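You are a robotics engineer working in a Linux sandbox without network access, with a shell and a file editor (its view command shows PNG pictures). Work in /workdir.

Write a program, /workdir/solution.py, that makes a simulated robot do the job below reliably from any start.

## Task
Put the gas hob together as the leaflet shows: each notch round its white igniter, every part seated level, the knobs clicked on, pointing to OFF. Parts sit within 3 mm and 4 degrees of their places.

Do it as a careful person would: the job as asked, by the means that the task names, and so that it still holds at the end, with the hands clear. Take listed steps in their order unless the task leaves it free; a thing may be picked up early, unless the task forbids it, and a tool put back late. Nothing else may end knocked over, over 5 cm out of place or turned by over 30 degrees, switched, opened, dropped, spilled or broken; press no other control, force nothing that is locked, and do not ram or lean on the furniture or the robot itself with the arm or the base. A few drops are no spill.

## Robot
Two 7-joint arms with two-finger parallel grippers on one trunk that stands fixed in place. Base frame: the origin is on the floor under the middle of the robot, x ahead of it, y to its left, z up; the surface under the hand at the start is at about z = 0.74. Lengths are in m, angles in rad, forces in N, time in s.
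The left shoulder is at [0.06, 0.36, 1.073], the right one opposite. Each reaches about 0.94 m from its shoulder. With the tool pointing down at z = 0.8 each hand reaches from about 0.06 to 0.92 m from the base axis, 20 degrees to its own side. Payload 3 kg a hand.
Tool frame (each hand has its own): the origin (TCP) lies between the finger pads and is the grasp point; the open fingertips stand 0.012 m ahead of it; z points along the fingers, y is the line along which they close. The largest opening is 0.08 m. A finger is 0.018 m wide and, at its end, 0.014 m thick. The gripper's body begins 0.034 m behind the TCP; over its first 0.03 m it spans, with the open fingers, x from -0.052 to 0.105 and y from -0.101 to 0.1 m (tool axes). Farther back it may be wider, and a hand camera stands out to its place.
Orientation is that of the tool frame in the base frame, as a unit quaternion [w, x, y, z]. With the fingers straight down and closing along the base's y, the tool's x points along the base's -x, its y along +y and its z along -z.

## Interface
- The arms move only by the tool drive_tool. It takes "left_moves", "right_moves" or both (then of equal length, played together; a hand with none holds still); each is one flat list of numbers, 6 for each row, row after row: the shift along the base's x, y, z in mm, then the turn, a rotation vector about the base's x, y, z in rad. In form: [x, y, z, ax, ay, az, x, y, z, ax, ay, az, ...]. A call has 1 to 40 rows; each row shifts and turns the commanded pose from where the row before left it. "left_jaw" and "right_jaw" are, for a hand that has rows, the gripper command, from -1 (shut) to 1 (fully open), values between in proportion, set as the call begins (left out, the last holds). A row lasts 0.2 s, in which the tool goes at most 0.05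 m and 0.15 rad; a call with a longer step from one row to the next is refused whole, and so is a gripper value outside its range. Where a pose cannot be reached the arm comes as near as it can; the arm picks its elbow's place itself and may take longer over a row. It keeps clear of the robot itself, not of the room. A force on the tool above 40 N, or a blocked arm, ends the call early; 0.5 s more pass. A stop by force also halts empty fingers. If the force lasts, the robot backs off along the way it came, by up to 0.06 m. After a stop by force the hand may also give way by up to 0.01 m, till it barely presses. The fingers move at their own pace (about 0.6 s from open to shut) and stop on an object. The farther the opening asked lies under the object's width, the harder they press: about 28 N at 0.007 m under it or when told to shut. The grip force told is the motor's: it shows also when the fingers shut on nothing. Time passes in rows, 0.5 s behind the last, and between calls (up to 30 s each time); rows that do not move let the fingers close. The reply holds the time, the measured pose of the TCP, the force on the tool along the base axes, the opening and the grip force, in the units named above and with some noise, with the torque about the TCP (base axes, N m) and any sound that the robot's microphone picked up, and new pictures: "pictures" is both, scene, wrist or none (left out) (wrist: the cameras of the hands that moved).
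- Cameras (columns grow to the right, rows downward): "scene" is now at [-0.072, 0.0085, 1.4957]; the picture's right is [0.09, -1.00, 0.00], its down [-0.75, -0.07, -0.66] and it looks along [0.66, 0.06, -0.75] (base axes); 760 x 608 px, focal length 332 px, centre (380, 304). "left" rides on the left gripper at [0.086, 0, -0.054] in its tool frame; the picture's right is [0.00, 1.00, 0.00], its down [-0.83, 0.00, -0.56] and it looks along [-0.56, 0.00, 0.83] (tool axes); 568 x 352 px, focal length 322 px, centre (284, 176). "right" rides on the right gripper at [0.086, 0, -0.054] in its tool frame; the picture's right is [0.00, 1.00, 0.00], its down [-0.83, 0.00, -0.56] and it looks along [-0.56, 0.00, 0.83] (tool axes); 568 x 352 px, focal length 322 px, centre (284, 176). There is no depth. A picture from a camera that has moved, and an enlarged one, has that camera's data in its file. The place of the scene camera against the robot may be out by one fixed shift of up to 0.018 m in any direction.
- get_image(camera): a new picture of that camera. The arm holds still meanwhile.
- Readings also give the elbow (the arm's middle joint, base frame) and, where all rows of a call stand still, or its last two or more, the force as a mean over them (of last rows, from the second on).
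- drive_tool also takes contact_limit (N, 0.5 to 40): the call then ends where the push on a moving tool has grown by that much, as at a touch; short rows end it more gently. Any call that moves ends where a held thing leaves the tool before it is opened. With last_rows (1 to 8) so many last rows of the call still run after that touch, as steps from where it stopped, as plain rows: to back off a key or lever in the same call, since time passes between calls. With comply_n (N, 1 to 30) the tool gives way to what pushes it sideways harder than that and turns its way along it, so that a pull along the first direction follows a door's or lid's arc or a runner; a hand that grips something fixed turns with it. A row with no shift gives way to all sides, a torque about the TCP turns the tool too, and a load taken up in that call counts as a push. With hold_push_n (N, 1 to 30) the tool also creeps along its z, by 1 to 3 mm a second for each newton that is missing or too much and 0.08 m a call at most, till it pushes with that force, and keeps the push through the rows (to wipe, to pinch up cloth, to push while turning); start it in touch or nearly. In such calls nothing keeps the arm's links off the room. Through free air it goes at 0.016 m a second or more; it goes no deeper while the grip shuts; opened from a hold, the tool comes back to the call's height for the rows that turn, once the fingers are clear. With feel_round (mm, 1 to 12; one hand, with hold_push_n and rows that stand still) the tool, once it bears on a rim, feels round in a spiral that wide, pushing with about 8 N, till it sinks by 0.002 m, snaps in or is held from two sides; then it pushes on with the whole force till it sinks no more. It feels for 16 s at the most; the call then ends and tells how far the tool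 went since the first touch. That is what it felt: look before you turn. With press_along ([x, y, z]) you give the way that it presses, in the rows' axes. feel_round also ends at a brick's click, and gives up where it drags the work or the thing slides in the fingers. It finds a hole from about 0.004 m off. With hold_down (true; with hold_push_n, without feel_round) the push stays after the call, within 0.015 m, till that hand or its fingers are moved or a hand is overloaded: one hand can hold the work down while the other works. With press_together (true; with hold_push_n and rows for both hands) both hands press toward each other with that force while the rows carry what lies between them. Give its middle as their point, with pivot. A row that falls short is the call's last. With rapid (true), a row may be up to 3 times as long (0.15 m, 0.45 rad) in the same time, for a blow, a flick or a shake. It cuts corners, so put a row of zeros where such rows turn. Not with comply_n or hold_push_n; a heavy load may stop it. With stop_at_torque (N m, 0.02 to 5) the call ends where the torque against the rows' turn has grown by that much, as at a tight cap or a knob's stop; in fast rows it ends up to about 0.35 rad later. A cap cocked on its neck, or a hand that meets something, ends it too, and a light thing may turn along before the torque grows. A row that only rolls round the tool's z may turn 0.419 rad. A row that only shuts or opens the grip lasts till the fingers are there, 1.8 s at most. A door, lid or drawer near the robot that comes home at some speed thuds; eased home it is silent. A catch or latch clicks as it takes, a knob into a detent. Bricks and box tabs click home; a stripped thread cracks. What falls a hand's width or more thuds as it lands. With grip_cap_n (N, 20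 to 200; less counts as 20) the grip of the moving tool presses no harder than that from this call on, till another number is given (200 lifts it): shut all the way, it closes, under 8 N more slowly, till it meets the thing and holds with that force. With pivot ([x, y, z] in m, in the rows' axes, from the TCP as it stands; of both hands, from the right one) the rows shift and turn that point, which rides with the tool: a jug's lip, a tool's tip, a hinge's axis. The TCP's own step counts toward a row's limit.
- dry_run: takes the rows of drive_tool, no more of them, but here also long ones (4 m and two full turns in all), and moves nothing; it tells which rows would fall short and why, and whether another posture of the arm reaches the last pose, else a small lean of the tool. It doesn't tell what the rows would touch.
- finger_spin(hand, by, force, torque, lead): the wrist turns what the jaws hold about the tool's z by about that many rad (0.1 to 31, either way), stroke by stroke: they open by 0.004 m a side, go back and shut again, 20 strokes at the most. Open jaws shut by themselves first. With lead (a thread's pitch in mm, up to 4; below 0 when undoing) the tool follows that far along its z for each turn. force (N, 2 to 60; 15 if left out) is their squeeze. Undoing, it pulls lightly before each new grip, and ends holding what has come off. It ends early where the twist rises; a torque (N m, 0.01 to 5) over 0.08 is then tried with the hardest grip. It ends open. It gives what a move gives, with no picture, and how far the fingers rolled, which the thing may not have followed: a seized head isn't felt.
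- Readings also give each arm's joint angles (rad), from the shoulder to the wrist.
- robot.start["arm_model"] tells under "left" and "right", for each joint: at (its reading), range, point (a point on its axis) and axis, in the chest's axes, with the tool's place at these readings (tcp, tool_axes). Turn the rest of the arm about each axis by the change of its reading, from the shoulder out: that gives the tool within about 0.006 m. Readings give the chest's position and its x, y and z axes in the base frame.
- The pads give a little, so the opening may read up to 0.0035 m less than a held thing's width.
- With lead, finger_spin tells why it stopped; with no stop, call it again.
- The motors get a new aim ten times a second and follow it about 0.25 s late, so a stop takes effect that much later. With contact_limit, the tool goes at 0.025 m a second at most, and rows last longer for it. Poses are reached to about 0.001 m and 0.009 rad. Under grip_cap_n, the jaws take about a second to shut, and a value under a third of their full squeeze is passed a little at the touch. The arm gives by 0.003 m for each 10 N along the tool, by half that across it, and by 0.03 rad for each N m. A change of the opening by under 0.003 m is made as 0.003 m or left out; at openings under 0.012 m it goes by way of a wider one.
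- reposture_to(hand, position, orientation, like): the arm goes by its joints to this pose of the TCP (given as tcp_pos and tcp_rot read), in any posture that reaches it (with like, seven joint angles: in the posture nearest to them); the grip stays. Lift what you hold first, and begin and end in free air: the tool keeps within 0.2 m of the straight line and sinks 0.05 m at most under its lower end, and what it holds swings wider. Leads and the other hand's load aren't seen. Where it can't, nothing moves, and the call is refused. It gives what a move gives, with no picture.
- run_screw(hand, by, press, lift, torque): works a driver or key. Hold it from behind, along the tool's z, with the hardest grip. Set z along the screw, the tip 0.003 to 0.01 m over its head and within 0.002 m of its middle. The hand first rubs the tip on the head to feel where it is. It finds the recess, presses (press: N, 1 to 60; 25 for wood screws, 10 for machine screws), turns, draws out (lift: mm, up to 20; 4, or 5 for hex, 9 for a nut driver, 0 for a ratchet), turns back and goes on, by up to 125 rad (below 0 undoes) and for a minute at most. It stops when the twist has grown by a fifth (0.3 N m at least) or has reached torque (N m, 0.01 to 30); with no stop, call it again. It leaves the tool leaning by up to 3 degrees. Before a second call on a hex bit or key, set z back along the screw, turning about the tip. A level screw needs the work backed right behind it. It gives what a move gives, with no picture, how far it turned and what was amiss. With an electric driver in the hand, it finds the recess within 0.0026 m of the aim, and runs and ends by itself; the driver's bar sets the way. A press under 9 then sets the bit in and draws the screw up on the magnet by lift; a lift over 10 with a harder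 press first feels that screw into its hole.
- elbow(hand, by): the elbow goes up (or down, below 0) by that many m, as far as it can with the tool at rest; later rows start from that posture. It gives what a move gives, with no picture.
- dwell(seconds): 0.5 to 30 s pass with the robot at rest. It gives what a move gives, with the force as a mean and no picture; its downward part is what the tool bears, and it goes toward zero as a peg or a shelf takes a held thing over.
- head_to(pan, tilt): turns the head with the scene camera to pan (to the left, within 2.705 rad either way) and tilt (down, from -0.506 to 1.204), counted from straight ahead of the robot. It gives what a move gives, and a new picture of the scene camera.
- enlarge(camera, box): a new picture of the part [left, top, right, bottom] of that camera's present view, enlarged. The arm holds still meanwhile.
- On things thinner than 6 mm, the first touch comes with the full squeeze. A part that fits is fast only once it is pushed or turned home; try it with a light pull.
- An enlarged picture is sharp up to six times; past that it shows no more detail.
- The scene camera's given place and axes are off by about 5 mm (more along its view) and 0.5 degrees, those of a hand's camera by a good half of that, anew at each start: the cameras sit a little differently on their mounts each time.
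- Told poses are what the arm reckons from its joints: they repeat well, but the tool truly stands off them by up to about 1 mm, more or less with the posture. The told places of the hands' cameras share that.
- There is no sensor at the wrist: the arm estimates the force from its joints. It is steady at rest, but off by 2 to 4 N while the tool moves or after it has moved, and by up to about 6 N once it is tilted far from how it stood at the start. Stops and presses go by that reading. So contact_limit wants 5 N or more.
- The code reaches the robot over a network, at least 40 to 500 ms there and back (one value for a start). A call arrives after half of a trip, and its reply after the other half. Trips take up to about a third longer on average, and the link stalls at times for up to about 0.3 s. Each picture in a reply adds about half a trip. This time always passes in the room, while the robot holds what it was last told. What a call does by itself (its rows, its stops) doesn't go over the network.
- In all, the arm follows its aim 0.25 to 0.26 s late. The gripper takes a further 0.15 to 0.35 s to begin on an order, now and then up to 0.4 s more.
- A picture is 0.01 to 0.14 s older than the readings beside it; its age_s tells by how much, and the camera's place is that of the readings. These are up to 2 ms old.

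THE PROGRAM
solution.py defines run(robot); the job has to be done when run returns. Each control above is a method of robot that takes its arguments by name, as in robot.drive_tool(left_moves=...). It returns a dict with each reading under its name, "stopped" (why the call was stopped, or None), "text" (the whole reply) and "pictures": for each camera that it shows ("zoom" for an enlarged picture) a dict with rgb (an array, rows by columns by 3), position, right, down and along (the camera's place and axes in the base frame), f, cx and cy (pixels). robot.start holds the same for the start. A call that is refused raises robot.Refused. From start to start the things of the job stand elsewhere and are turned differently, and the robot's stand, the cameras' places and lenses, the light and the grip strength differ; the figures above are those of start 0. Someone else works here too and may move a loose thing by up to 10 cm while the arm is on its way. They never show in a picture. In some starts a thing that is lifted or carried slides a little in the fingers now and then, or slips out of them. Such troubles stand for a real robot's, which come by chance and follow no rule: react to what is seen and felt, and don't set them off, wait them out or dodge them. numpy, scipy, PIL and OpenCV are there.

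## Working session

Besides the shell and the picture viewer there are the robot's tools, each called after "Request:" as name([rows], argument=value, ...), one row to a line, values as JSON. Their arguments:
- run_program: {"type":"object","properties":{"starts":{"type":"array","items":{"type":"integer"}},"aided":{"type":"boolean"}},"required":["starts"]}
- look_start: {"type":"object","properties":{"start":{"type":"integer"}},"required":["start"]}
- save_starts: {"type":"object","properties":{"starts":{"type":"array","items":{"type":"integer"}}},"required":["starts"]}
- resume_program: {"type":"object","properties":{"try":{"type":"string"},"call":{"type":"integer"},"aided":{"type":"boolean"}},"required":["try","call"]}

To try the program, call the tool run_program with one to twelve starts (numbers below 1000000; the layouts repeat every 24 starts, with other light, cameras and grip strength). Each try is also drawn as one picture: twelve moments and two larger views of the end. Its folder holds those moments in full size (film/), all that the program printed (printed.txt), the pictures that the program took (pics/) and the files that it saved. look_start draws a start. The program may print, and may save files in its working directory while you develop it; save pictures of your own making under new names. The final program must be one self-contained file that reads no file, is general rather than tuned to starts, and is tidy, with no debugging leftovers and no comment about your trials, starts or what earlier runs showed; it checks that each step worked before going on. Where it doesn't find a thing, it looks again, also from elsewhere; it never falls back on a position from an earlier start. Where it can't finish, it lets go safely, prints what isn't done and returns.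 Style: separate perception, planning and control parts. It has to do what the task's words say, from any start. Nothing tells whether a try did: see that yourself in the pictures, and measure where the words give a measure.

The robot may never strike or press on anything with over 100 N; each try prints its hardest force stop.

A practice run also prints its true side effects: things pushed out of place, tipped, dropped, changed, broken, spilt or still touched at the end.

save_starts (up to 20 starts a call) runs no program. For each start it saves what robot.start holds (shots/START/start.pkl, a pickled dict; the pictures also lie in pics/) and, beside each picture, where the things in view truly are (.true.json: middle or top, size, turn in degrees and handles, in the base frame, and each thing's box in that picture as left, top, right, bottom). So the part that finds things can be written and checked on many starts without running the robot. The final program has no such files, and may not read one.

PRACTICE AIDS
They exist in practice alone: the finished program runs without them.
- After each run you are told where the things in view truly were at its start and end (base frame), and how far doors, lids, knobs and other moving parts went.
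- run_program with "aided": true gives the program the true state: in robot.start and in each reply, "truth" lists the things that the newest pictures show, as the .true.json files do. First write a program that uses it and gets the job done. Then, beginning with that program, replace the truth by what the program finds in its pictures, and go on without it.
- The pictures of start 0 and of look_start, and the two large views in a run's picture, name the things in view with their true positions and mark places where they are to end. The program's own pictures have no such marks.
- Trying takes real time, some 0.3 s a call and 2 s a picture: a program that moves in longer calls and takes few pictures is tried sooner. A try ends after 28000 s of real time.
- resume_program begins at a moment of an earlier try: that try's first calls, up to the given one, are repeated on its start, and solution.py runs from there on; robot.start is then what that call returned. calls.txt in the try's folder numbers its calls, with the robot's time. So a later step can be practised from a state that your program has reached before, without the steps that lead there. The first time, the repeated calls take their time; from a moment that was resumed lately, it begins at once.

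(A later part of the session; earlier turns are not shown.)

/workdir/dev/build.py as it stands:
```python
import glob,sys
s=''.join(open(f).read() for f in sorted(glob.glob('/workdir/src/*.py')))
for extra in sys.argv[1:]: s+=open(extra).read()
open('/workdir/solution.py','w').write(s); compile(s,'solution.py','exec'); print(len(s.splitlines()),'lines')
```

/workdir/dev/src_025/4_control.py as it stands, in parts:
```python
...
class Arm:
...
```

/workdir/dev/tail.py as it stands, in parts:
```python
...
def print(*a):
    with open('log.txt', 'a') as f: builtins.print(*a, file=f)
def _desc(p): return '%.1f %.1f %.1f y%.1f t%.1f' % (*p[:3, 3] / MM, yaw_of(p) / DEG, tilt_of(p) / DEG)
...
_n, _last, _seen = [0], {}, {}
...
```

```bash
cd /workdir && for f in runs/0[12]*/log.txt; do grep -H -A8 "isn't where it was" $f | grep TRACE | sed 's/runs\///; s/\/log.txt-TRACE//' | cut -c1-120; done; ls -d runs/0[12]*_start* | wc -l; echo; grep -H -A30 "held thing left the tool heard" runs/0[12]*/log.txt | grep TRACE | sed 's/runs\///; s/\/log.txt-TRACE//' | cut -c1-120
```

```text
021_start6 brass flame ring 865.0 698.1 740.2 y-0.0 t0.1 -> 953.1 713.3 739.9 y0.0 t0.1
021_start6 brass flame ring 953.1 713.3 739.9 y0.0 t0.1 -> 953.8 713.5 739.5 y-0.0 t0.1
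021_start6 brass flame ring 953.8 713.5 739.5 y-0.0 t0.1 -> 954.2 713.8 739.2 y-0.0 t0.1
022_start1 small burner crown 610.8 -479.4 739.8 y-27.8 t0.0 -> 651.0 -443.4 740.1 y-30.1 t0.1
022_start3 control knob 536.6 -345.2 739.9 y22.5 t0.1 -> 614.3 -292.1 740.2 y25.4 t0.0
023_start13 small burner crown 666.9 -376.1 739.9 y7.6 t0.0 -> 638.6 -432.6 739.6 y14.2 t0.2
023_start15 small pan support 829.2 -143.2 739.8 y-13.6 t0.1 -> 881.7 -213.7 738.9 y75.8 t0.1
023_start16 large burner cap 757.8 -398.8 740.4 y-0.0 t0.0 -> 784.4 -454.6 739.6 y0.0 t0.2
025_start17 knob bezel 408.2 -344.9 740.2 y0.0 t0.0 -> 434.2 -438.0 739.0 y0.0 t0.0
027_start102 knob bezel 506.8 -360.9 739.7 y-0.0 t0.0 -> 464.2 -281.4 740.6 y-0.0 t0.1
027_start96 large pan support 518.1 448.9 739.1 y6.2 t0.1 -> 461.4 435.6 738.3 y6.8 t0.1
63

018_start4 brass flame ring 696.0 487.8 810.6 y73.9 t0.4 -> 710.1 498.6 753.0 y0.1 t13.9
018_start4 knob bezel 450.2 158.8 814.1 y19.1 t0.2 -> 445.3 117.1 780.6 y-0.0 t0.5
018_start4 knob bezel 462.1 287.0 814.1 y29.8 t0.6 -> 455.4 252.3 784.3 y-0.0 t9.8
018_start9 knob bezel 431.9 -520.8 786.1 y0.1 t0.2 -> 431.0 -520.1 739.8 y-0.0 t1.4
020_start1 brass flame ring 681.4 559.4 822.2 y116.2 t0.2 -> 683.1 550.0 740.0 y-0.0 t0.3
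022_start1 wok burner cap 705.1 198.6 817.8 y-3.6 t0.0 -> 705.7 201.7 811.1 y0.0 t0.4
023_start11 large burner cap 766.4 -431.0 826.5 y0.1 t0.2 -> 767.6 -431.2 740.4 y0.0 t0.0
023_start13 knob bezel 478.1 -115.4 819.5 y-0.0 t0.1 -> 480.7 -159.3 739.5 y0.0 t0.1
023_start13 knob bezel 470.6 229.6 818.4 y45.3 t0.1 -> 464.8 202.6 784.2 y-0.1 t10.1
025_start22 knob bezel 439.5 -65.3 813.5 y-0.2 t0.3 -> 436.1 -106.1 782.4 y-0.0 t6.8
025_start26 black ring cap 700.3 709.7 834.7 y-0.1 t0.3 -> 703.2 691.6 739.7 y0.0 t0.1
027_start97 black ring cap 633.7 691.1 802.5 y-0.1 t0.1 -> 634.8 690.0 739.9 y0.0 t0.1
```

```bash
cd /workdir && cat > dev/tail_drop.py <<'E'


# ----- development only: lets parts fall mid-carry, to test the recovery -----
_drive = Arm.drive
_inj = {'rng': None, 'done': Counter()}
_CHANCE = {'wok burner base': .5, 'large burner crown': .4, 'small burner crown': .4, 'brass flame ring': .3, 'brass inner crown': .5,
           'black ring cap': .3, 'wok burner cap': .35, 'large burner cap': .35, 'small burner cap': .35, 'knob bezel': .1, 'control knob': .35,
           'large pan support': .5, 'small pan support': .35, 'coffee pot ring': .6}
def _dropping_drive(self, rows, opening=None, **options):
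    job, f = _last.get('job'), _sys._getframe(1)
    if job and job.hold and f.f_code.co_name == 'go' and f.f_back.f_code.co_name == 'put' and len(f.f_locals['corners']) > 2:
        if _inj['rng'] is None: _inj['rng'] = np.random.default_rng(int(abs(job.world.hob[0, 3]) * 1e9) % 100000)
        rng, name = _inj['rng'], job.hold.part.kind.name
        if rng.random() < _CHANCE[name] and _inj['done'][name] < 1 + (name[:4] in ('cont',)) and not job.hold.part.strayed:
            _inj['done'][name] += 1
            rows = np.reshape(rows, (-1, 6)); k = int(rng.integers(2, len(rows) - 1))
            r = _drive(self, rows[:k])
            if r['stopped']: return r
            _drive(self, np.r_[rows[k:k + 3], np.zeros((2, 6))], job.hold.grip.free)
            r = dict(_drive(self, np.zeros((5, 6)), job.hold.grip.squeeze)); r['stopped'] = 'INJECTED'
            print('DROP', name, k, len(rows), _desc(job.hold.pose))
            return r
    return _drive(self, rows, opening, **options)
Arm.drive = _dropping_drive
E
python3 dev/build.py dev/tail.py dev/tail_drop.py
```

```text
1995 lines
```

Request:
run_program(starts=[32,33,34,35,36,37,38,39], aided=true)

```text
start 32: the program ran to its end; ended at 1190 s after 657 calls; force stops 1, the hardest at 40 N; side effects: none; picture: runs/028_start32/film.png
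truly, at the start (base frame, m): wok burner base middle [0.626, -0.128, 0.752], turned -69.0 degrees; brass flame ring middle [0.81, 0.737, 0.748], turned -105.0 degrees; black ring cap middle [0.635, 0.788, 0.745], turned -99.0 degrees; brass inner crown middle [0.498, -0.065, 0.749], turned -81.0 degrees; wok burner cap middle [0.422, -0.17, 0.746], turned -91.0 degrees; large burner crown middle [0.64, -0.265, 0.75], turned -128.0 degrees; large burner cap middle [0.759, -0.308, 0.746], turned -85.0 degrees; small burner crown middle [0.618, -0.388, 0.75], turned -91.0 degrees; small burner cap middle [0.862, -0.341, 0.746], turned -61.0 degrees; knob bezel middle [0.397, -0.231, 0.744], turned -84.0 degrees; knob bezel middle [0.435, -0.31, 0.744], turned -118.0 degrees; knob bezel middle [0.432, -0.403, 0.744], turned -78.0 degrees; large pan support middle [0.485, 0.554, 0.768], turned -95.0 degrees; small pan support middle [0.719, 0.563, 0.768], turned -90.0 degrees; small pan support middle [0.844, -0.136, 0.768], turned -82.0 degrees; coffee pot ring middle [0.42, 0.771, 0.746], turned -105.0 degrees
truly, at the end (base frame, m): wok burner base middle [0.704, 0.3, 0.794], turned -90.0 degrees; brass flame ring middle [0.706, 0.301, 0.802], turned -19.0 degrees; black ring cap middle [0.706, 0.303, 0.809], turned -149.0 degrees; wok burner cap middle [0.704, 0.3, 0.817], turned -74.0 degrees; large burner crown middle [0.724, 0.084, 0.792], turned -90.0 degrees; large burner cap middle [0.724, 0.085, 0.802], turned -74.0 degrees; small burner crown middle [0.525, 0.085, 0.792], turned -89.0 degrees; small burner cap middle [0.525, 0.085, 0.802], turned 32.0 degrees; knob bezel middle [0.471, 0.37, 0.784], turned 5.0 degrees; knob bezel middle [0.469, 0.3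, 0.784], turned -134.0 degrees; knob bezel middle [0.469, 0.229, 0.784], turned -47.0 degrees; large pan support middle [0.705, 0.301, 0.808], turned 90.0 degrees; small pan support middle [0.725, 0.085, 0.808], turned -90.0 degrees; small pan support middle [0.525, 0.086, 0.808], turned 0.0 degrees; coffee pot ring middle [0.524, 0.086, 0.835], turned -90.0 degrees; control knob middle [0.47, 0.37, 0.8], turned -91.0 degrees

start 33: the program ran to its end; ended at 1358 s after 661 calls; force stops 0; side effects: none; picture: runs/028_start33/film.png
truly, at the start (base frame, m): wok burner base middle [0.622, -0.225, 0.752], turned -58.0 degrees; brass flame ring middle [0.768, 0.643, 0.748], turned -85.0 degrees; black ring cap middle [0.592, 0.676, 0.745], turned -88.0 degrees; brass inner crown middle [0.454, -0.2, 0.749], turned -121.0 degrees; wok burner cap middle [0.441, -0.272, 0.746], turned -113.0 degrees; large burner crown middle [0.644, -0.366, 0.75], turned -115.0 degrees; large burner cap middle [0.76, -0.414, 0.746], turned -91.0 degrees; small burner crown middle [0.71, -0.504, 0.75], turned -101.0 degrees; small burner cap middle [0.942, -0.406, 0.746], turned -87.0 degrees; knob bezel middle [0.406, -0.343, 0.744], turned -89.0 degrees; knob bezel middle [0.442, -0.42, 0.744], turned -82.0 degrees; knob bezel middle [0.431, -0.521, 0.744], turned -93.0 degrees; large pan support middle [0.548, 0.443, 0.768], turned -93.0 degrees; small pan support middle [0.776, 0.463, 0.768], turned -100.0 degrees; small pan support middle [0.851, -0.254, 0.768], turned -85.0 degrees; coffee pot ring middle [0.454, 0.664, 0.746], turned -65.0 degrees
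truly, at the end (base frame, m): wok burner base middle [0.705, 0.199, 0.794], turned -92.0 degrees; brass flame ring middle [0.706, 0.2, 0.802], turned -80.0 degrees; black ring cap middle [0.706, 0.201, 0.809], turned -29.0 degrees; brass inner crown middle [0.705, 0.199, 0.807], turned -109.0 degrees; wok burner cap middle [0.704, 0.198, 0.817], turned 170.0 degrees; large burner crown middle [0.725, -0.015, 0.792], turned -90.0 degrees; large burner cap middle [0.725, -0.015, 0.802], turned 40.0 degrees; small burner crown middle [0.525, -0.015, 0.792], turned -90.0 degrees; small burner cap middle [0.526, -0.015, 0.802], turned 124.0 degrees; knob bezel middle [0.47, 0.13, 0.784], turned -44.0 degrees; knob bezel middle [0.47, 0.199, 0.784], turned -32.0 degrees; knob bezel middle [0.469, 0.27, 0.784], turned -94.0 degrees; large pan support middle [0.705, 0.201, 0.808], turned 90.0 degrees; small pan support middle [0.726, -0.015, 0.808], turned -89.0 degrees; small pan support middle [0.525, -0.014, 0.808], turned 0.0 degrees; coffee pot ring middle [0.524, -0.015, 0.835], turned -90.0 degrees

start 34: the program ran to its end; ended at 1026 s after 543 calls; force stops 0; side effects: none; picture: runs/028_start34/film.png
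truly, at the start (base frame, m): wok burner base middle [0.615, -0.129, 0.752], turned -57.0 degrees; brass flame ring middle [0.807, 0.763, 0.748], turned -85.0 degrees; black ring cap middle [0.596, 0.789, 0.745], turned -75.0 degrees; brass inner crown middle [0.444, -0.057, 0.749], turned -82.0 degrees; wok burner cap middle [0.481, -0.146, 0.746], turned -117.0 degrees; large burner crown middle [0.64, -0.265, 0.75], turned -128.0 degrees; large burner cap middle [0.76, -0.317, 0.746], turned -100.0 degrees; small burner crown middle [0.635, -0.384, 0.75], turned -115.0 degrees; small burner cap middle [0.86, -0.311, 0.746], turned -73.0 degrees; knob bezel middle [0.433, -0.241, 0.744], turned -102.0 degrees; knob bezel middle [0.42, -0.319, 0.744], turned -80.0 degrees; knob bezel middle [0.401, -0.405, 0.744], turned -93.0 degrees; large pan support middle [0.54, 0.546, 0.768], turned -90.0 degrees; small pan support middle [0.758, 0.559, 0.768], turned -90.0 degrees; small pan support middle [0.825, -0.15, 0.768], turned -108.0 degrees; coffee pot ring middle [0.427, 0.734, 0.746], turned -59.0 degrees
truly, at the end (base frame, m): wok burner base middle [0.705, 0.301, 0.794], turned -91.0 degrees; brass flame ring middle [0.705, 0.301, 0.802], turned 3.0 degrees; black ring cap middle [0.705, 0.3, 0.809], turned -79.0 degrees; wok burner cap middle [0.705, 0.301, 0.817], turned -106.0 degrees; large burner crown middle [0.724, 0.085, 0.792], turned -89.0 degrees; large burner cap middle [0.725, 0.085, 0.802], turned 16.0 degrees; small burner crown middle [0.524, 0.085, 0.792], turned -90.0 degrees; small burner cap middle [0.525, 0.085, 0.802], turned 130.0 degrees; knob bezel middle [0.469, 0.37, 0.784], turned -105.0 degrees; knob bezel middle [0.469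, 0.3, 0.784], turned -94.0 degrees; knob bezel middle [0.469, 0.23, 0.784], turned -69.0 degrees; large pan support middle [0.705, 0.3, 0.808], turned 180.0 degrees; small pan support middle [0.725, 0.085, 0.808], turned -90.0 degrees; small pan support middle [0.524, 0.085, 0.808], turned 0.0 degrees; coffee pot ring middle [0.524, 0.085, 0.835], turned -90.0 degrees; control knob middle [0.47, 0.37, 0.8], turned -90.0 degrees

start 35: the program ran to its end; ended at 1149 s after 592 calls; force stops 0; side effects: none; picture: runs/028_start35/film.png
truly, at the start (base frame, m): wok burner base middle [0.611, -0.224, 0.752], turned -65.0 degrees; brass flame ring middle [0.771, 0.635, 0.748], turned -79.0 degrees; black ring cap middle [0.602, 0.653, 0.745], turned -101.0 degrees; brass inner crown middle [0.42, -0.171, 0.749], turned -61.0 degrees; wok burner cap middle [0.439, -0.234, 0.746], turned -89.0 degrees; large burner crown middle [0.639, -0.366, 0.75], turned -118.0 degrees; large burner cap middle [0.767, -0.431, 0.746], turned -84.0 degrees; small burner crown middle [0.622, -0.507, 0.75], turned -128.0 degrees; small burner cap middle [0.93, -0.41, 0.746], turned -114.0 degrees; knob bezel middle [0.446, -0.304, 0.744], turned -84.0 degrees; knob bezel middle [0.436, -0.377, 0.744], turned -97.0 degrees; knob bezel middle [0.432, -0.5, 0.744], turned -110.0 degrees; large pan support middle [0.501, 0.464, 0.768], turned -86.0 degrees; small pan support middle [0.777, 0.451, 0.768], turned -102.0 degrees; small pan support middle [0.873, -0.263, 0.768], turned -86.0 degrees; coffee pot ring middle [0.453, 0.667, 0.746], turned -88.0 degrees
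truly, at the end (base frame, m): wok burner base middle [0.705, 0.199, 0.794], turned -91.0 degrees; brass flame ring middle [0.704, 0.2, 0.802], turned -69.0 degrees; black ring cap middle [0.704, 0.199, 0.809], turned -103.0 degrees; wok burner cap middle [0.705, 0.2, 0.817], turned -33.0 degrees; large burner crown middle [0.724, -0.015, 0.792], turned -90.0 degrees; large burner cap middle [0.725, -0.016, 0.802], turned -73.0 degrees; small burner crown middle [0.524, -0.015, 0.792], turned -90.0 degrees; small burner cap middle [0.524, -0.015, 0.802], turned 162.0 degrees; knob bezel middle [0.47, 0.199, 0.784], turned -55.0 degrees; knob bezel middle [0.47, 0.129, 0.784], turned -53.0 degrees; knob bezel middle [0.47, 0.271, 0.784], turned -109.0 degrees; large pan support middle [0.705, 0.2, 0.808], turned -180.0 degrees; small pan support middle [0.525, -0.014, 0.808], turned -90.0 degrees; small pan support middle [0.725, -0.016, 0.808], turned -179.0 degrees; coffee pot ring middle [0.525, -0.015, 0.835], turned -90.0 degrees; control knob middle [0.47, 0.27, 0.8], turned -91.0 degrees

start 36: the program ran to its end; ended at 1138 s after 585 calls; force stops 1, the hardest at 40 N; side effects: none; picture: runs/028_start36/film.png
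truly, at the start (base frame, m): wok burner base middle [0.635, -0.125, 0.752], turned -77.0 degrees; brass flame ring middle [0.796, 0.747, 0.748], turned -97.0 degrees; black ring cap middle [0.643, 0.793, 0.745], turned -80.0 degrees; brass inner crown middle [0.429, -0.076, 0.749], turned -123.0 degrees; wok burner cap middle [0.442, -0.155, 0.746], turned -119.0 degrees; large burner crown middle [0.64, -0.265, 0.75], turned -128.0 degrees; large burner cap middle [0.744, -0.308, 0.746], turned -92.0 degrees; small burner crown middle [0.646, -0.384, 0.75], turned -105.0 degrees; small burner cap middle [0.891, -0.322, 0.746], turned -66.0 degrees; knob bezel middle [0.412, -0.246, 0.744], turned -94.0 degrees; knob bezel middle [0.43, -0.308, 0.744], turned -89.0 degrees; knob bezel middle [0.39, -0.412, 0.744], turned -90.0 degrees; large pan support middle [0.475, 0.557, 0.768], turned -94.0 degrees; small pan support middle [0.762, 0.564, 0.768], turned -84.0 degrees; small pan support middle [0.857, -0.157, 0.768], turned -80.0 degrees; coffee pot ring middle [0.506, 0.762, 0.746], turned -75.0 degrees
truly, at the end (base frame, m): wok burner base middle [0.704, 0.3, 0.794], turned -90.0 degrees; brass flame ring middle [0.704, 0.301, 0.802], turned 78.0 degrees; black ring cap middle [0.707, 0.301, 0.814], turned -156.0 degrees; brass inner crown middle [0.705, 0.301, 0.807], turned -87.0 degrees; wok burner cap middle [0.705, 0.302, 0.817], turned -153.0 degrees; large burner crown middle [0.724, 0.085, 0.792], turned -90.0 degrees; large burner cap middle [0.725, 0.086, 0.802], turned -81.0 degrees; small burner crown middle [0.525, 0.084, 0.792], turned -91.0 degrees; small burner cap middle [0.47, 0.119, 0.786], turned -157.0 degrees; knob bezel middle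 [0.412, -0.246, 0.744], turned -94.0 degrees; knob bezel middle [0.43, -0.308, 0.744], turned -89.0 degrees; knob bezel middle [0.39, -0.412, 0.744], turned -90.0 degrees; large pan support middle [0.475, 0.557, 0.768], turned -94.0 degrees; small pan support middle [0.762, 0.564, 0.768], turned -84.0 degrees; small pan support middle [0.857, -0.157, 0.768], turned -80.0 degrees; coffee pot ring middle [0.506, 0.762, 0.746], turned -75.0 degrees

start 37: the program ran to its end; ended at 2049 s after 972 calls; force stops 4, the hardest at 40 N; side effects: none; picture: runs/028_start37/film.png
truly, at the start (base frame, m): wok burner base middle [0.634, -0.133, 0.752], turned -61.0 degrees; brass flame ring middle [0.853, 0.701, 0.748], turned -77.0 degrees; black ring cap middle [0.643, 0.789, 0.745], turned -80.0 degrees; brass inner crown middle [0.421, -0.083, 0.749], turned -116.0 degrees; wok burner cap middle [0.512, -0.063, 0.746], turned -81.0 degrees; large burner crown middle [0.64, -0.265, 0.75], turned -128.0 degrees; large burner cap middle [0.751, -0.331, 0.746], turned -89.0 degrees; small burner crown middle [0.666, -0.375, 0.75], turned -94.0 degrees; small burner cap middle [0.925, -0.307, 0.746], turned -65.0 degrees; knob bezel middle [0.479, -0.154, 0.744], turned -83.0 degrees; knob bezel middle [0.415, -0.239, 0.744], turned -65.0 degrees; knob bezel middle [0.403, -0.401, 0.744], turned -82.0 degrees; large pan support middle [0.518, 0.561, 0.768], turned -97.0 degrees; small pan support middle [0.753, 0.527, 0.768], turned -88.0 degrees; small pan support middle [0.878, -0.162, 0.768], turned -85.0 degrees; coffee pot ring middle [0.448, 0.766, 0.746], turned -105.0 degrees
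truly, at the end (base frame, m): wok burner base middle [0.705, 0.299, 0.794], turned -89.0 degrees; brass flame ring middle [0.706, 0.299, 0.802], turned 58.0 degrees; black ring cap middle [0.605, 0.255, 0.791], turned -78.0 degrees; brass inner crown middle [0.704, 0.305, 0.815], turned -74.0 degrees; wok burner cap middle [0.638, 0.378, 0.786], turned 6.0 degrees; large burner crown middle [0.725, 0.085, 0.792], turned -90.0 degrees; large burner cap middle [0.751, -0.331, 0.746], turned -89.0 degrees; small burner crown middle [0.524, 0.085, 0.792], turned -90.0 degrees; small burner cap middle [0.925, -0.307, 0.746], turned -65.0 degrees; knob bezel middle [0.479, -0.154, 0.744], turned -83.0 degrees; knob bezel middle [0.415, -0.239, 0.744], turned -65.0 degrees; knob bezel middle [0.403, -0.401, 0.744], turned -82.0 degrees; large pan support middle [0.518, 0.561, 0.768], turned -97.0 degrees; small pan support middle [0.753, 0.527, 0.768], turned -88.0 degrees; small pan support middle [0.878, -0.162, 0.768], turned -85.0 degrees; coffee pot ring middle [0.448, 0.766, 0.746], turned -105.0 degrees

start 38: the program ran to its end; ended at 1282 s after 648 calls; force stops 0; side effects: none; picture: runs/028_start38/film.png
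truly, at the start (base frame, m): wok burner base middle [0.679, -0.185, 0.752], turned -71.0 degrees; brass flame ring middle [0.815, 0.712, 0.748], turned -77.0 degrees; black ring cap middle [0.66, 0.716, 0.745], turned -72.0 degrees; brass inner crown middle [0.466, -0.135, 0.749], turned -55.0 degrees; wok burner cap middle [0.552, -0.126, 0.746], turned -88.0 degrees; large burner crown middle [0.69, -0.315, 0.75], turned -128.0 degrees; large burner cap middle [0.799, -0.348, 0.746], turned -95.0 degrees; small burner crown middle [0.819, -0.439, 0.75], turned -98.0 degrees; small burner cap middle [0.924, -0.4, 0.746], turned -111.0 degrees; knob bezel middle [0.494, -0.221, 0.744], turned -111.0 degrees; knob bezel middle [0.487, -0.35, 0.744], turned -81.0 degrees; knob bezel middle [0.472, -0.428, 0.744], turned -77.0 degrees; large pan support middle [0.577, 0.51, 0.768], turned -87.0 degrees; small pan support middle [0.805, 0.497, 0.768], turned -75.0 degrees; small pan support middle [0.877, -0.194, 0.768], turned -95.0 degrees; coffee pot ring middle [0.479, 0.691, 0.746], turned -88.0 degrees
truly, at the end (base frame, m): wok burner base middle [0.755, 0.249, 0.794], turned -90.0 degrees; brass flame ring middle [0.755, 0.25, 0.802], turned -54.0 degrees; black ring cap middle [0.756, 0.25, 0.809], turned -74.0 degrees; brass inner crown middle [0.756, 0.249, 0.807], turned 52.0 degrees; wok burner cap middle [0.756, 0.25, 0.817], turned 33.0 degrees; large burner crown middle [0.775, 0.035, 0.792], turned -90.0 degrees; large burner cap middle [0.689, 0.02, 0.786], turned -88.0 degrees; small burner crown middle [0.575, 0.035, 0.792], turned -89.0 degrees; small burner cap middle [0.924, -0.4, 0.746], turned -111.0 degrees; knob bezel middle [0.494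, -0.221, 0.744], turned -111.0 degrees; knob bezel middle [0.487, -0.35, 0.744], turned -81.0 degrees; knob bezel middle [0.472, -0.428, 0.744], turned -77.0 degrees; large pan support middle [0.577, 0.51, 0.768], turned -87.0 degrees; small pan support middle [0.805, 0.497, 0.768], turned -75.0 degrees; small pan support middle [0.798, -0.411, 0.768], turned 175.0 degrees; coffee pot ring middle [0.479, 0.691, 0.746], turned -88.0 degrees

start 39: the program ran to its end; ended at 1232 s after 579 calls; force stops 1, the hardest at 40 N; side effects: none; picture: runs/028_start39/film.png
truly, at the start (base frame, m): wok burner base middle [0.616, -0.143, 0.752], turned -95.0 degrees; brass flame ring middle [0.761, 0.763, 0.748], turned -96.0 degrees; black ring cap middle [0.597, 0.749, 0.745], turned -96.0 degrees; brass inner crown middle [0.413, -0.083, 0.749], turned -78.0 degrees; wok burner cap middle [0.494, -0.17, 0.746], turned -93.0 degrees; large burner crown middle [0.64, -0.265, 0.75], turned -128.0 degrees; large burner cap middle [0.76, -0.298, 0.746], turned -91.0 degrees; small burner crown middle [0.613, -0.369, 0.75], turned -122.0 degrees; small burner cap middle [0.866, -0.338, 0.746], turned -87.0 degrees; knob bezel middle [0.409, -0.209, 0.744], turned -76.0 degrees; knob bezel middle [0.431, -0.308, 0.744], turned -103.0 degrees; knob bezel middle [0.433, -0.406, 0.744], turned -105.0 degrees; large pan support middle [0.557, 0.565, 0.768], turned -89.0 degrees; small pan support middle [0.787, 0.561, 0.768], turned -76.0 degrees; small pan support middle [0.83, -0.143, 0.768], turned -104.0 degrees; coffee pot ring middle [0.445, 0.765, 0.746], turned -102.0 degrees
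truly, at the end (base frame, m): wok burner base middle [0.705, 0.3, 0.794], turned -92.0 degrees; brass flame ring middle [0.705, 0.301, 0.802], turned -72.0 degrees; black ring cap middle [0.704, 0.301, 0.809], turned -83.0 degrees; brass inner crown middle [0.705, 0.3, 0.807], turned -21.0 degrees; wok burner cap middle [0.705, 0.3, 0.817], turned 34.0 degrees; large burner crown middle [0.724, 0.084, 0.792], turned -89.0 degrees; large burner cap middle [0.725, 0.085, 0.802], turned -80.0 degrees; small burner crown middle [0.524, 0.085, 0.792], turned -90.0 degrees; small burner cap middle [0.525, 0.086, 0.802], turned 105.0 degrees; knob bezel middle [0.469, 0.37, 0.784], turned -76.0 degrees; knob bezel middle [0.47, 0.301, 0.784], turned -118.0 degrees; knob bezel middle [0.469, 0.229, 0.784], turned -60.0 degrees; large pan support middle [0.705, 0.301, 0.808], turned -180.0 degrees; small pan support middle [0.724, 0.085, 0.808], turned -90.0 degrees; small pan support middle [0.526, 0.083, 0.808], turned 0.0 degrees; coffee pot ring middle [0.524, 0.084, 0.835], turned -90.0 degrees
```

```bash
cd /workdir; for s in 36 37 38; do echo "== $s"; grep -v -E '\] (find_fallen|sight|check_hold|target|seated|inspect) |^    (grip|down) |^calib|REPOSTURE|heard=snap|^found 19' runs/028_start$s/log.txt | cut -c1-150 | sed -n '6,75p'; done
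```

```text
== 36
[62] t=143 MOVE left wok burner base g0 at 653.8 -47.4 766.3 y23.6 t25.9 cost 0.7 lean 8 head -23 -> wok burner base
[82] t=182 MOVE right large burner crown g0 at 639.8 -264.6 740.3 y-26.9 t0.1 cost 0.7 lean 15 head -12 -> large burner crown
[104] t=220 MOVE right small burner crown g0 at 646.3 -383.9 740.2 y-4.6 t0.1 cost 0.0 lean 0 head -5 -> small burner crown
DROP small burner crown 6 26 623.8 -302.2 812.4 y-1.6 t0.1
Setback with the small burner crown: the right hand didn't arrive: INJECTED.
TRACE small burner crown 623.8 -302.2 812.4 y-1.6 t0.1 -> 646.3 -357.6 739.5 y-4.2 t0.1
[125] t=253 MOVE right small burner crown g0 at 646.3 -357.6 739.5 y-4.2 t0.1 cost 0.2 lean 0 head 26 -> small burner crown
[145] t=289 MOVE left brass flame ring g1 at 796.8 747.1 740.3 y0.0 t0.1 cost 2.4 lean 8 head -90 -> brass flame ring
Setback with the brass flame ring: the grip on the brass flame ring is wrong.
[156] t=312 MOVE left brass flame ring g1 at 795.8 748.3 740.1 y0.0 t0.0 cost 2.4 lean 8 head -45 -> brass flame ring
Setback with the brass flame ring: the brass flame ring isn't where it was.
TRACE brass flame ring 795.8 748.3 740.1 y0.0 t0.0 -> 854.8 724.0 739.2 y0.0 t0.0
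[165] t=324 MOVE left brass flame ring g0 at 854.8 724.0 739.2 y0.0 t0.0 cost 10.4 lean 30 head -120 -> 580.0 320.1 780.4 y116.2 t0.0
Setback with the brass flame ring: the left hand didn't arrive: out of reach.
[166] t=333 MOVE left brass flame ring g0 at 854.8 724.0 739.2 y0.0 t0.0 cost 11.9 lean 30 head -150 -> 560.0 260.1 780.4 y146.2 t0.0
Setback with the brass flame ring: the left hand didn't arrive: out of reach.
[167] t=336 MOVE left brass flame ring g0 at 854.8 724.0 739.2 y0.0 t0.0 cost 13.4 lean 30 head -120 -> 540.1 370.1 780.4 y116.2 t0.0
Setback with the brass flame ring: the left hand didn't arrive: out of reach.
[168] t=339 MOVE left brass flame ring g0 at 854.8 724.0 739.2 y0.0 t0.0 cost 13.6 lean 38 head -150 -> 540.1 370.1 780.4 y146.2 t0.0
Setback with the brass flame ring: the left hand didn't arrive: out of reach.
[169] t=342 MOVE left brass flame ring g0 at 854.8 724.0 739.2 y0.0 t0.0 cost 14.9 lean 30 head -150 -> 539.9 200.1 780.4 y146.2 t0.0
Setback with the brass flame ring: the left hand didn't arrive: out of reach.
[170] t=345 MOVE left brass flame ring g0 at 854.8 724.0 739.2 y0.0 t0.0 cost 16.4 lean 30 head -120 -> 629.8 100.0 780.4 y116.2 t0.0
Setback with the brass flame ring: the left hand didn't arrive: out of reach.
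[172] t=350 MOVE left brass flame ring g0 at 854.8 724.0 739.2 y0.0 t0.0 cost 16.6 lean 38 head -150 -> 539.9 200.1 780.4 y146.2 t0.0
Setback with the brass flame ring: the left hand didn't arrive: out of reach.
[174] t=354 MOVE left brass flame ring g0 at 854.8 724.0 739.2 y0.0 t0.0 cost 17.9 lean 30 head -150 -> 540.1 370.1 780.4 y176.2 t0.0
Setback with the brass flame ring: the brass flame ring doesn't lie in the hand as it did.
TRACE brass flame ring 549.4 349.6 780.0 y176.3 t0.0 -> 547.4 348.3 779.6 y0.0 t0.1
[199] t=404 MOVE left brass flame ring g1 at 547.4 348.3 779.6 y0.0 t0.1 cost 0.8 lean 0 head 0 -> brass flame ring
[219] t=438 MOVE left brass inner crown g0 at 428.1 -75.7 740.2 y-0.0 t0.0 cost 2.6 lean 0 head -75 -> brass inner crown
DROP brass inner crown 16 25 653.2 230.3 828.0 y82.4 t0.3
Setback with the brass inner crown: the left hand didn't arrive: INJECTED.
TRACE brass inner crown 653.2 230.3 828.0 y82.4 t0.3 -> 622.3 188.9 779.7 y0.1 t0.1
[239] t=474 MOVE left brass inner crown g0 at 622.3 188.9 779.7 y0.1 t0.1 cost 2.5 lean 0 head 0 -> brass inner crown
[257] t=506 MOVE left black ring cap g1 at 643.4 792.6 740.4 y-0.0 t0.1 cost 2.9 lean 0 head 0 -> black ring cap
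[277] t=538 MOVE left wok burner cap g1 at 440.7 -154.3 740.4 y0.0 t0.0 cost 2.8 lean 0 head 0 -> wok burner cap
NUDGE [-1.6  0.7]
[308] t=588 MOVE right large burner cap g0 at 743.3 -307.2 740.6 y-0.0 t0.0 cost 1.1 lean 15 head 0 -> large burner cap
[327] t=622 MOVE right small burner cap g0 at 889.3 -321.3 740.7 y-0.0 t0.0 cost 3.6 lean 22 head 30 -> small burner cap
DROP small burner cap 21 31 591.4 10.7 825.5 y132.1 t0.4
Setback with the small burner cap: the right hand didn't arrive: INJECTED.
TRACE small burner cap 591.4 10.7 825.5 y132.1 t0.4 -> 628.7 -52.5 735.8 y-0.1 t0.1
[352] t=668 MOVE left small burner cap g0 at 628.7 -52.5 735.8 y-0.1 t0.1 cost 33.5 lean 8 head -90 -> small burner cap
Setback with the small burner cap: the small burner cap catches on its way down.
TRACE small burner cap 460.1 69.9 776.1 y-78.8 t0.2 -> 460.6 69.7 775.8 y-0.0 t0.1
[398] t=751 MOVE left small burner cap g0 at 460.6 69.7 775.8 y-0.0 t0.1 cost 35.0 lean 0 head -0 -> small burner cap
Setback with the small burner cap: the fingers met something on their way to the small burner cap.
[408] t=776 MOVE right small burner cap g0 at 460.1 69.6 776.6 y-0.0 t0.0 cost 35.0 lean 0 head 30 -> small burner cap
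Setback with the small burner cap: the small burner cap catches on its way down.
TRACE small burner cap 589.8 99.6 776.0 y11.2 t0.3 -> 589.5 100.8 775.9 y-0.0 t0.1
[452] t=852 MOVE left small burner cap g0 at 589.5 100.8 775.9 y-0.0 t0.1 cost 35.1 lean 0 head -0 -> small burner cap
Setback with the small burner cap: the fingers met something on their way to the small burner cap.
[460] t=874 MOVE right small burner cap g0 at 589.2 101.1 776.6 y-0.0 t0.0 cost 35.2 lean 0 head 30 -> small burner cap
Setback with the small burner cap: the fingers met something on their way to the small burner cap.
[470] t=897 MOVE left small burner cap g0 at 589.4 99.3 776.1 y-0.0 t0.0 cost 35.2 lean 8 head -30 -> small burner cap
Setback with the small burner cap: the small burner cap catches on its way down.
TRACE small burner cap 470.6 119.8 776.5 y-33.9 t0.3 -> 470.2 119.5 775.9 y0.0 t0.1
[516] t=976 MOVE right small burner cap g0 at 470.2 119.5 775.9 y0.0 t0.1 cost 35.3 lean 8 head -15 -> small burner cap
Setback with the small burner cap: the fingers met something on their way to the small burner cap.
[527] t=1006 MOVE right small burner cap g0 at 470.2 118.3 776.0 y0.0 t0.0 cost 35.4 lean 30 head 105 -> small burner cap
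Setback with the small burner cap: the fingers met something on their way to the small burner cap.
[533] t=1022 MOVE left small burner cap g0 at 470.5 117.7 776.0 y0.0 t0.0 cost 36.0 lean 0 head 15 -> small burner cap
Setback with the small burner cap: the fingers met something on their way to the small burner cap.
[544] t=1046 MOVE left small burner cap g0 at 469.9 119.8 776.6 y0.0 t0.0 cost 36.4 lean 8 head -60 -> small burner cap
Setback with the small burner cap: the fingers met something on their way to the small burner cap.
[554] t=1066 MOVE right small burner cap g0 at 469.7 119.9 776.7 y0.0 t0.0 cost 36.5 lean 30 head 15 -> small burner cap
Setback with the small burner cap: the fingers met something on their way to the small burner cap.
[565] t=1091 MOVE right small burner cap g0 at 471.3 118.1 776.4 y0.0 t0.0 cost 36.6 lean 22 head 150 -> small burner cap
Setback with the small burner cap: the fingers met something on their way to the small burner cap.
== 37
[83] t=219 MOVE right large burner crown g0 at 640.6 -264.8 739.9 y-26.6 t0.1 cost 0.7 lean 15 head -27 -> large burner crown
[105] t=264 MOVE right small burner crown g0 at 666.6 -374.6 740.0 y7.5 t0.0 cost 0.0 lean 0 head 8 -> small burner crown
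[123] t=300 MOVE left brass flame ring g0 at 852.7 701.2 739.8 y-0.0 t0.2 cost 9.3 lean 22 head -120 -> 569.8 329.5 780.1 y116.3 t0.0
DROP brass flame ring 19 26 589.5 354.7 811.1 y110.0 t0.4
Setback with the brass flame ring: the left hand didn't arrive: INJECTED.
TRACE brass flame ring 589.5 354.7 811.1 y110.0 t0.4 -> 638.8 434.4 773.3 y0.0 t22.9
[146] t=355 MOVE left brass flame ring g1 at 638.8 434.4 773.3 y0.0 t22.9 cost 0.8 lean 0 head 0 -> brass flame ring
[166] t=397 MOVE left brass inner crown g0 at 420.9 -83.4 739.8 y-0.0 t0.0 cost 2.6 lean 0 head -75 -> brass inner crown
DROP brass inner crown 13 25 598.8 156.2 827.1 y63.1 t0.5
Setback with the brass inner crown: the left hand didn't arrive: INJECTED.
TRACE brass inner crown 598.8 156.2 827.1 y63.1 t0.5 -> 601.7 117.6 771.9 y0.0 t0.1
[187] t=440 MOVE left brass inner crown g0 at 601.7 117.6 771.9 y0.0 t0.1 cost 2.5 lean 0 head 30 -> brass inner crown
[205] t=479 MOVE left black ring cap g1 at 642.7 788.0 740.0 y-0.0 t0.0 cost 2.8 lean 0 head -0 -> black ring cap
[225] t=519 MOVE left wok burner cap g1 at 511.6 -63.3 740.1 y-0.0 t0.0 cost 3.1 lean 8 head -90 -> wok burner cap
    [247] drive_tool row 3 (left hand): the force on the tool passed its limit at 40 N (the readings are from after the stop) heard=None open 40.6 57.
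Setback with the wok burner cap: the left hand didn't arrive: stopped in row 3 (left hand): the force on the tool passed its limit at 40 N (the readin
TRACE wok burner cap 630.5 359.4 778.7 y56.3 t0.3 -> 629.0 359.5 779.6 y-0.0 t0.0
[261] t=590 MOVE left wok burner cap g1 at 629.0 359.5 779.6 y-0.0 t0.0 cost 2.9 lean 0 head -15 -> wok burner cap
    [286] drive_tool row 3 (left hand): the force on the tool passed its limit at 40 N (the readings are from after the stop) heard=None open 40.6 57.
Setback with the wok burner cap: the left hand didn't arrive: stopped in row 3 (left hand): the force on the tool passed its limit at 40 N (the readin
TRACE wok burner cap 660.4 379.3 779.5 y-63.7 t0.2 -> 659.2 379.4 779.6 y-0.0 t0.1
[301] t=667 MOVE left wok burner cap g1 at 659.2 379.4 779.6 y-0.0 t0.1 cost 3.0 lean 0 head -45 -> wok burner cap
Setback with the wok burner cap: the wok burner cap catches on its way down.
TRACE wok burner cap 770.5 369.6 779.5 y-63.8 t0.1 -> 769.8 369.2 779.4 y0.0 t0.0
[348] t=756 MOVE left wok burner cap g1 at 769.8 369.2 779.4 y0.0 t0.0 cost 3.0 lean 0 head 30 -> wok burner cap
    [367] drive_tool row 3 (left hand): the force on the tool passed its limit at 40 N (the readings are from after the stop) heard=None open 40.9 57.
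Setback with the wok burner cap: the left hand didn't arrive: stopped in row 3 (left hand): the force on the tool passed its limit at 40 N (the readin
TRACE wok burner cap 610.2 289.7 779.5 y176.3 t0.0 -> 609.5 289.4 779.8 y-0.0 t0.1
[385] t=836 MOVE left wok burner cap g1 at 609.5 289.4 779.8 y-0.0 t0.1 cost 3.1 lean 8 head -0 -> wok burner cap
    [408] drive_tool row 3 (left hand): the force on the tool passed its limit at 40 N (the readings are from after the stop) heard=None open 40.6 57.
Setback with the wok burner cap: the left hand didn't arrive: stopped in row 3 (left hand): the force on the tool passed its limit at 40 N (the readin
TRACE wok burner cap 730.7 389.4 779.0 y71.2 t0.3 -> 729.6 388.7 779.9 y-0.0 t0.1
[422] t=911 MOVE left wok burner cap g1 at 729.6 388.7 779.9 y-0.0 t0.1 cost 3.5 lean 0 head 60 -> wok burner cap
Setback with the wok burner cap: the wok burner cap catches on its way down.
TRACE wok burner cap 790.5 260.0 779.2 y116.3 t0.1 -> 789.4 260.1 779.6 y-0.0 t0.0
[468] t=1008 MOVE left wok burner cap g1 at 789.4 260.1 779.6 y-0.0 t0.0 cost 3.7 lean 0 head -15 -> wok burner cap
Setback with the wok burner cap: the wok burner cap catches on its way down.
TRACE wok burner cap 660.8 379.8 779.5 y116.1 t0.3 -> 660.8 380.0 779.8 y-0.0 t0.0
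[513] t=1096 MOVE left wok burner cap g1 at 660.8 380.0 779.8 y-0.0 t0.0 cost 6.0 lean 8 head -75 -> wok burner cap
    [523] drive_tool row 7 (left hand): the held thing left the tool heard=None open 1.4 57.7
Setback with the wok burner cap: the left hand didn't arrive: stopped in row 7 (left hand): the held thing left the tool; the commanded pose is now th
TRACE wok burner cap 668.7 366.4 840.3 y12.3 t0.4 -> 637.6 376.9 779.7 y-0.0 t0.0
The brass inner crown has been shifted; it goes on again.
[538] t=1157 MOVE left black ring cap g1 at 704.9 299.6 805.1 y-3.7 t0.0 cost 2.8 lean 0 head -4 -> 539.9 229.4 780.1 y-3.7 t0.0
[556] t=1193 MOVE left brass inner crown g0 at 705.4 302.5 797.6 y11.3 t0.2 cost 6.2 lean 22 head -34 -> brass inner crown
Setback with the brass inner crown: the brass inner crown doesn't lie in the hand as it did.
TRACE brass inner crown 610.6 309.3 771.7 y11.9 t0.2 -> 610.6 308.4 772.0 y0.0 t0.0
[583] t=1250 MOVE left brass inner crown g0 at 610.6 308.4 772.0 y0.0 t0.0 cost 5.5 lean 0 head -30 -> brass inner crown
[605] t=1295 MOVE left black ring cap g1 at 539.8 229.4 780.1 y-3.7 t0.3 cost 2.8 lean 0 head -4 -> black ring cap
The brass inner crown has been shifted; it goes on again.
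[630] t=1342 MOVE left black ring cap g0 at 704.9 299.6 805.1 y-3.7 t0.0 cost 2.5 lean 0 head -4 -> 539.9 229.4 780.1 y-3.7 t0.0
DROP black ring cap 6 13 567.6 240.3 828.3 y-4.1 t0.2
Setback with the brass inner crown: the left hand didn't arrive: INJECTED.
TRACE black ring cap 567.6 240.3 828.3 y-4.1 t0.2 -> 633.5 267.5 797.8 y0.9 t24.4
[651] t=1386 MOVE left brass inner crown g0 at 705.0 305.6 797.4 y11.3 t0.8 cost 10.6 lean 45 head 56 -> brass inner crown
Setback with the brass inner crown: the fingers met something on their way to the brass inner crown.
[659] t=1413 MOVE left brass inner crown g0 at 704.2 304.9 797.1 y11.3 t0.0 cost 38.7 lean 30 head -124 -> brass inner crown
Setback with the brass inner crown: the fingers met something on their way to the brass inner crown.
[667] t=1432 MOVE left brass flame ring g1 at 704.9 299.6 794.1 y-3.7 t0.0 cost 1.0 lean 8 head 26 -> 529.8 329.4 780.1 y-33.7 t0.0
[689] t=1481 MOVE left brass flame ring g1 at 529.4 330.0 780.4 y-33.6 t0.1 cost 1.0 lean 8 head -4 -> brass flame ring
Setback with the brass flame ring: the brass flame ring catches on its way down.
TRACE brass flame ring 530.1 189.6 782.3 y-3.6 t0.3 -> 530.9 189.4 784.5 y0.0 t5.3
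The small burner crown has been shifted; it goes on again.
[743] t=1591 MOVE left small burner crown g0 at 524.3 84.8 781.6 y7.6 t0.1 cost 0.1 lean 0 head 23 -> small burner crown
[762] t=1627 MOVE left brass flame ring g1 at 530.9 189.4 784.5 y0.0 t5.3 cost 1.1 lean 8 head 30 -> brass flame ring
[780] t=1661 MOVE left brass flame ring g1 at 704.9 299.6 794.1 y26.3 t0.0 cost 1.1 lean 8 head 56 -> 620.0 99.5 780.1 y-33.7 t0.0
[798] t=1702 MOVE left brass flame ring g1 at 619.9 99.2 780.0 y-33.6 t0.1 cost 1.1 lean 8 head -4 -> brass flame ring
[818] t=1738 MOVE left brass flame ring g1 at 704.9 299.6 794.1 y26.3 t0.0 cost 1.1 lean 8 head 56 -> 620.0 99.5 780.1 y-33.7 t0.0
[836] t=1778 MOVE left brass flame ring g1 at 619.8 99.0 779.5 y-33.5 t0.2 cost 1.1 lean 8 head -3 -> brass flame ring
[856] t=1814 MOVE left brass flame ring g1 at 704.9 299.6 794.1 y26.3 t0.0 cost 1.1 lean 8 head 56 -> 620.0 99.5 780.1 y-33.7 t0.0
== 38
[81] t=184 MOVE right large burner crown g0 at 687.5 -314.8 739.6 y-27.1 t0.0 cost 1.1 lean 15 head -12 -> large burner crown
[98] t=217 MOVE right small burner crown g0 at 816.4 -439.6 739.7 y2.1 t0.0 cost 0.2 lean 0 head 2 -> small burner crown
[118] t=251 MOVE left brass flame ring g1 at 820.5 711.7 739.4 y-0.0 t0.1 cost 2.9 lean 8 head -30 -> brass flame ring
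[140] t=289 MOVE left brass inner crown g0 at 464.7 -133.5 739.7 y-0.0 t0.1 cost 2.6 lean 0 head -75 -> brass inner crown
DROP brass inner crown 10 26 585.9 21.9 828.3 y29.0 t0.4
Setback with the brass inner crown: the left hand didn't arrive: INJECTED.
TRACE brass inner crown 585.9 21.9 828.3 y29.0 t0.4 -> 574.5 -31.5 779.3 y-0.0 t0.1
[162] t=328 MOVE left brass inner crown g0 at 574.5 -31.5 779.3 y-0.0 t0.1 cost 2.6 lean 0 head -60 -> brass inner crown
[179] t=359 MOVE left black ring cap g1 at 665.1 716.0 739.6 y-0.0 t0.1 cost 2.8 lean 0 head -0 -> black ring cap
[196] t=389 MOVE left wok burner cap g1 at 549.6 -124.6 740.0 y-0.0 t0.0 cost 2.9 lean 0 head -90 -> wok burner cap
[216] t=423 MOVE right large burner cap g0 at 795.5 -348.1 739.9 y-0.0 t0.0 cost 1.4 lean 15 head -0 -> large burner cap
DROP large burner cap 14 22 777.7 -25.3 826.1 y9.5 t0.1
Setback with the large burner cap: the right hand didn't arrive: INJECTED.
TRACE large burner cap 777.7 -25.3 826.1 y9.5 t0.1 -> 757.9 -117.0 735.5 y-0.0 t0.0
[240] t=466 MOVE right small pan support g0 at 874.1 -194.6 739.9 y-5.7 t0.1 cost 1.6 lean 22 head -6 -> 796.6 -411.0 739.9 y-5.7 t0.0
DROP small pan support 2 15 867.5 -220.0 769.6 y-5.7 t0.3
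Setback with the large burner cap: the right hand didn't arrive: INJECTED.
TRACE small pan support 867.5 -220.0 769.6 y-5.7 t0.3 -> 878.8 -193.9 738.2 y-5.7 t0.2
[261] t=512 MOVE right small pan support g0 at 878.8 -193.9 738.2 y-5.7 t0.2 cost 2.1 lean 22 head 174 -> 796.6 -411.0 739.9 y-95.7 t0.0
[276] t=574 MOVE right large burner cap g0 at 757.9 -117.0 735.5 y-0.0 t0.0 cost 35.4 lean 15 head 90 -> large burner cap
Setback with the large burner cap: the large burner cap catches on its way down.
TRACE large burner cap 700.1 10.2 775.8 y100.9 t0.1 -> 699.4 10.1 775.4 y-0.0 t0.2
[317] t=647 MOVE left large burner cap g0 at 699.4 10.1 775.4 y-0.0 t0.2 cost 33.2 lean 8 head 15 -> large burner cap
Setback with the large burner cap: the fingers met something on their way to the large burner cap.
[322] t=665 MOVE left large burner cap g0 at 699.3 10.2 776.1 y-0.0 t0.0 cost 33.9 lean 8 head -30 -> large burner cap
Setback with the large burner cap: the large burner cap catches on its way down.
TRACE large burner cap 700.3 9.4 776.7 y-168.9 t0.1 -> 699.5 9.5 775.3 y0.0 t0.2
[366] t=744 MOVE left large burner cap g0 at 699.5 9.5 775.3 y0.0 t0.2 cost 35.8 lean 8 head -135 -> large burner cap
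Setback with the large burner cap: the large burner cap catches on its way down.
TRACE large burner cap 680.3 60.0 776.0 y56.2 t0.2 -> 680.3 59.8 775.7 y0.0 t0.0
[412] t=827 MOVE left large burner cap g0 at 680.3 59.8 775.7 y0.0 t0.0 cost 35.9 lean 8 head 15 -> large burner cap
Setback with the large burner cap: the fingers met something on their way to the large burner cap.
[420] t=848 MOVE right large burner cap g0 at 680.1 59.6 776.3 y0.0 t0.0 cost 35.9 lean 15 head 60 -> large burner cap
Setback with the large burner cap: the large burner cap catches on its way down.
TRACE large burner cap 749.1 -40.0 776.1 y-18.8 t0.1 -> 750.2 -40.4 775.1 y0.0 t0.1
[464] t=926 MOVE right large burner cap g0 at 750.2 -40.4 775.1 y0.0 t0.1 cost 37.0 lean 15 head 30 -> large burner cap
Setback with the large burner cap: the large burner cap catches on its way down.
TRACE large burner cap 670.0 10.1 776.5 y-19.1 t0.3 -> 671.2 9.9 775.4 y0.0 t0.1
[503] t=999 MOVE left large burner cap g0 at 671.2 9.9 775.4 y0.0 t0.1 cost 36.2 lean 8 head 15 -> large burner cap
Setback with the large burner cap: the fingers met something on their way to the large burner cap.
[511] t=1020 MOVE left large burner cap g0 at 671.0 9.8 776.0 y0.0 t0.0 cost 36.5 lean 8 head -45 -> large burner cap
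Setback with the large burner cap: the large burner cap catches on its way down.
TRACE large burner cap 690.0 39.4 776.1 y-124.2 t0.2 -> 689.8 39.2 775.4 y0.0 t0.1
[557] t=1102 MOVE left large burner cap g0 at 689.8 39.2 775.4 y0.0 t0.1 cost 36.6 lean 15 head 15 -> large burner cap
Setback with the large burner cap: the large burner cap catches on its way down.
TRACE large burner cap 770.5 118.5 776.4 y70.7 t0.1 -> 770.4 118.2 775.7 y-0.0 t0.1
[601] t=1185 MOVE left large burner cap g0 at 770.4 118.2 775.7 y-0.0 t0.1 cost 36.9 lean 8 head -105 -> large burner cap
Setback with the large burner cap: the large burner cap catches on its way down.
TRACE large burner cap 690.2 19.0 776.4 y-94.4 t0.2 -> 690.0 19.5 775.4 y-0.0 t0.1
Stopped: there is no getting on with the large burner cap.
Not in place: large burner cap, small burner cap, left bezel, middle bezel, right bezel, left knob, middle knob, right knob, pan support of the wok bu
ERR -0.0,-1.0 -0.0,0.0 -0.0,0.0 -0.0,0.0 1.0,-1.0 1.0,0.0 1.0,0.0 -1.0,0.0 - - - - - - - -
END cpu 177 mem 543
```

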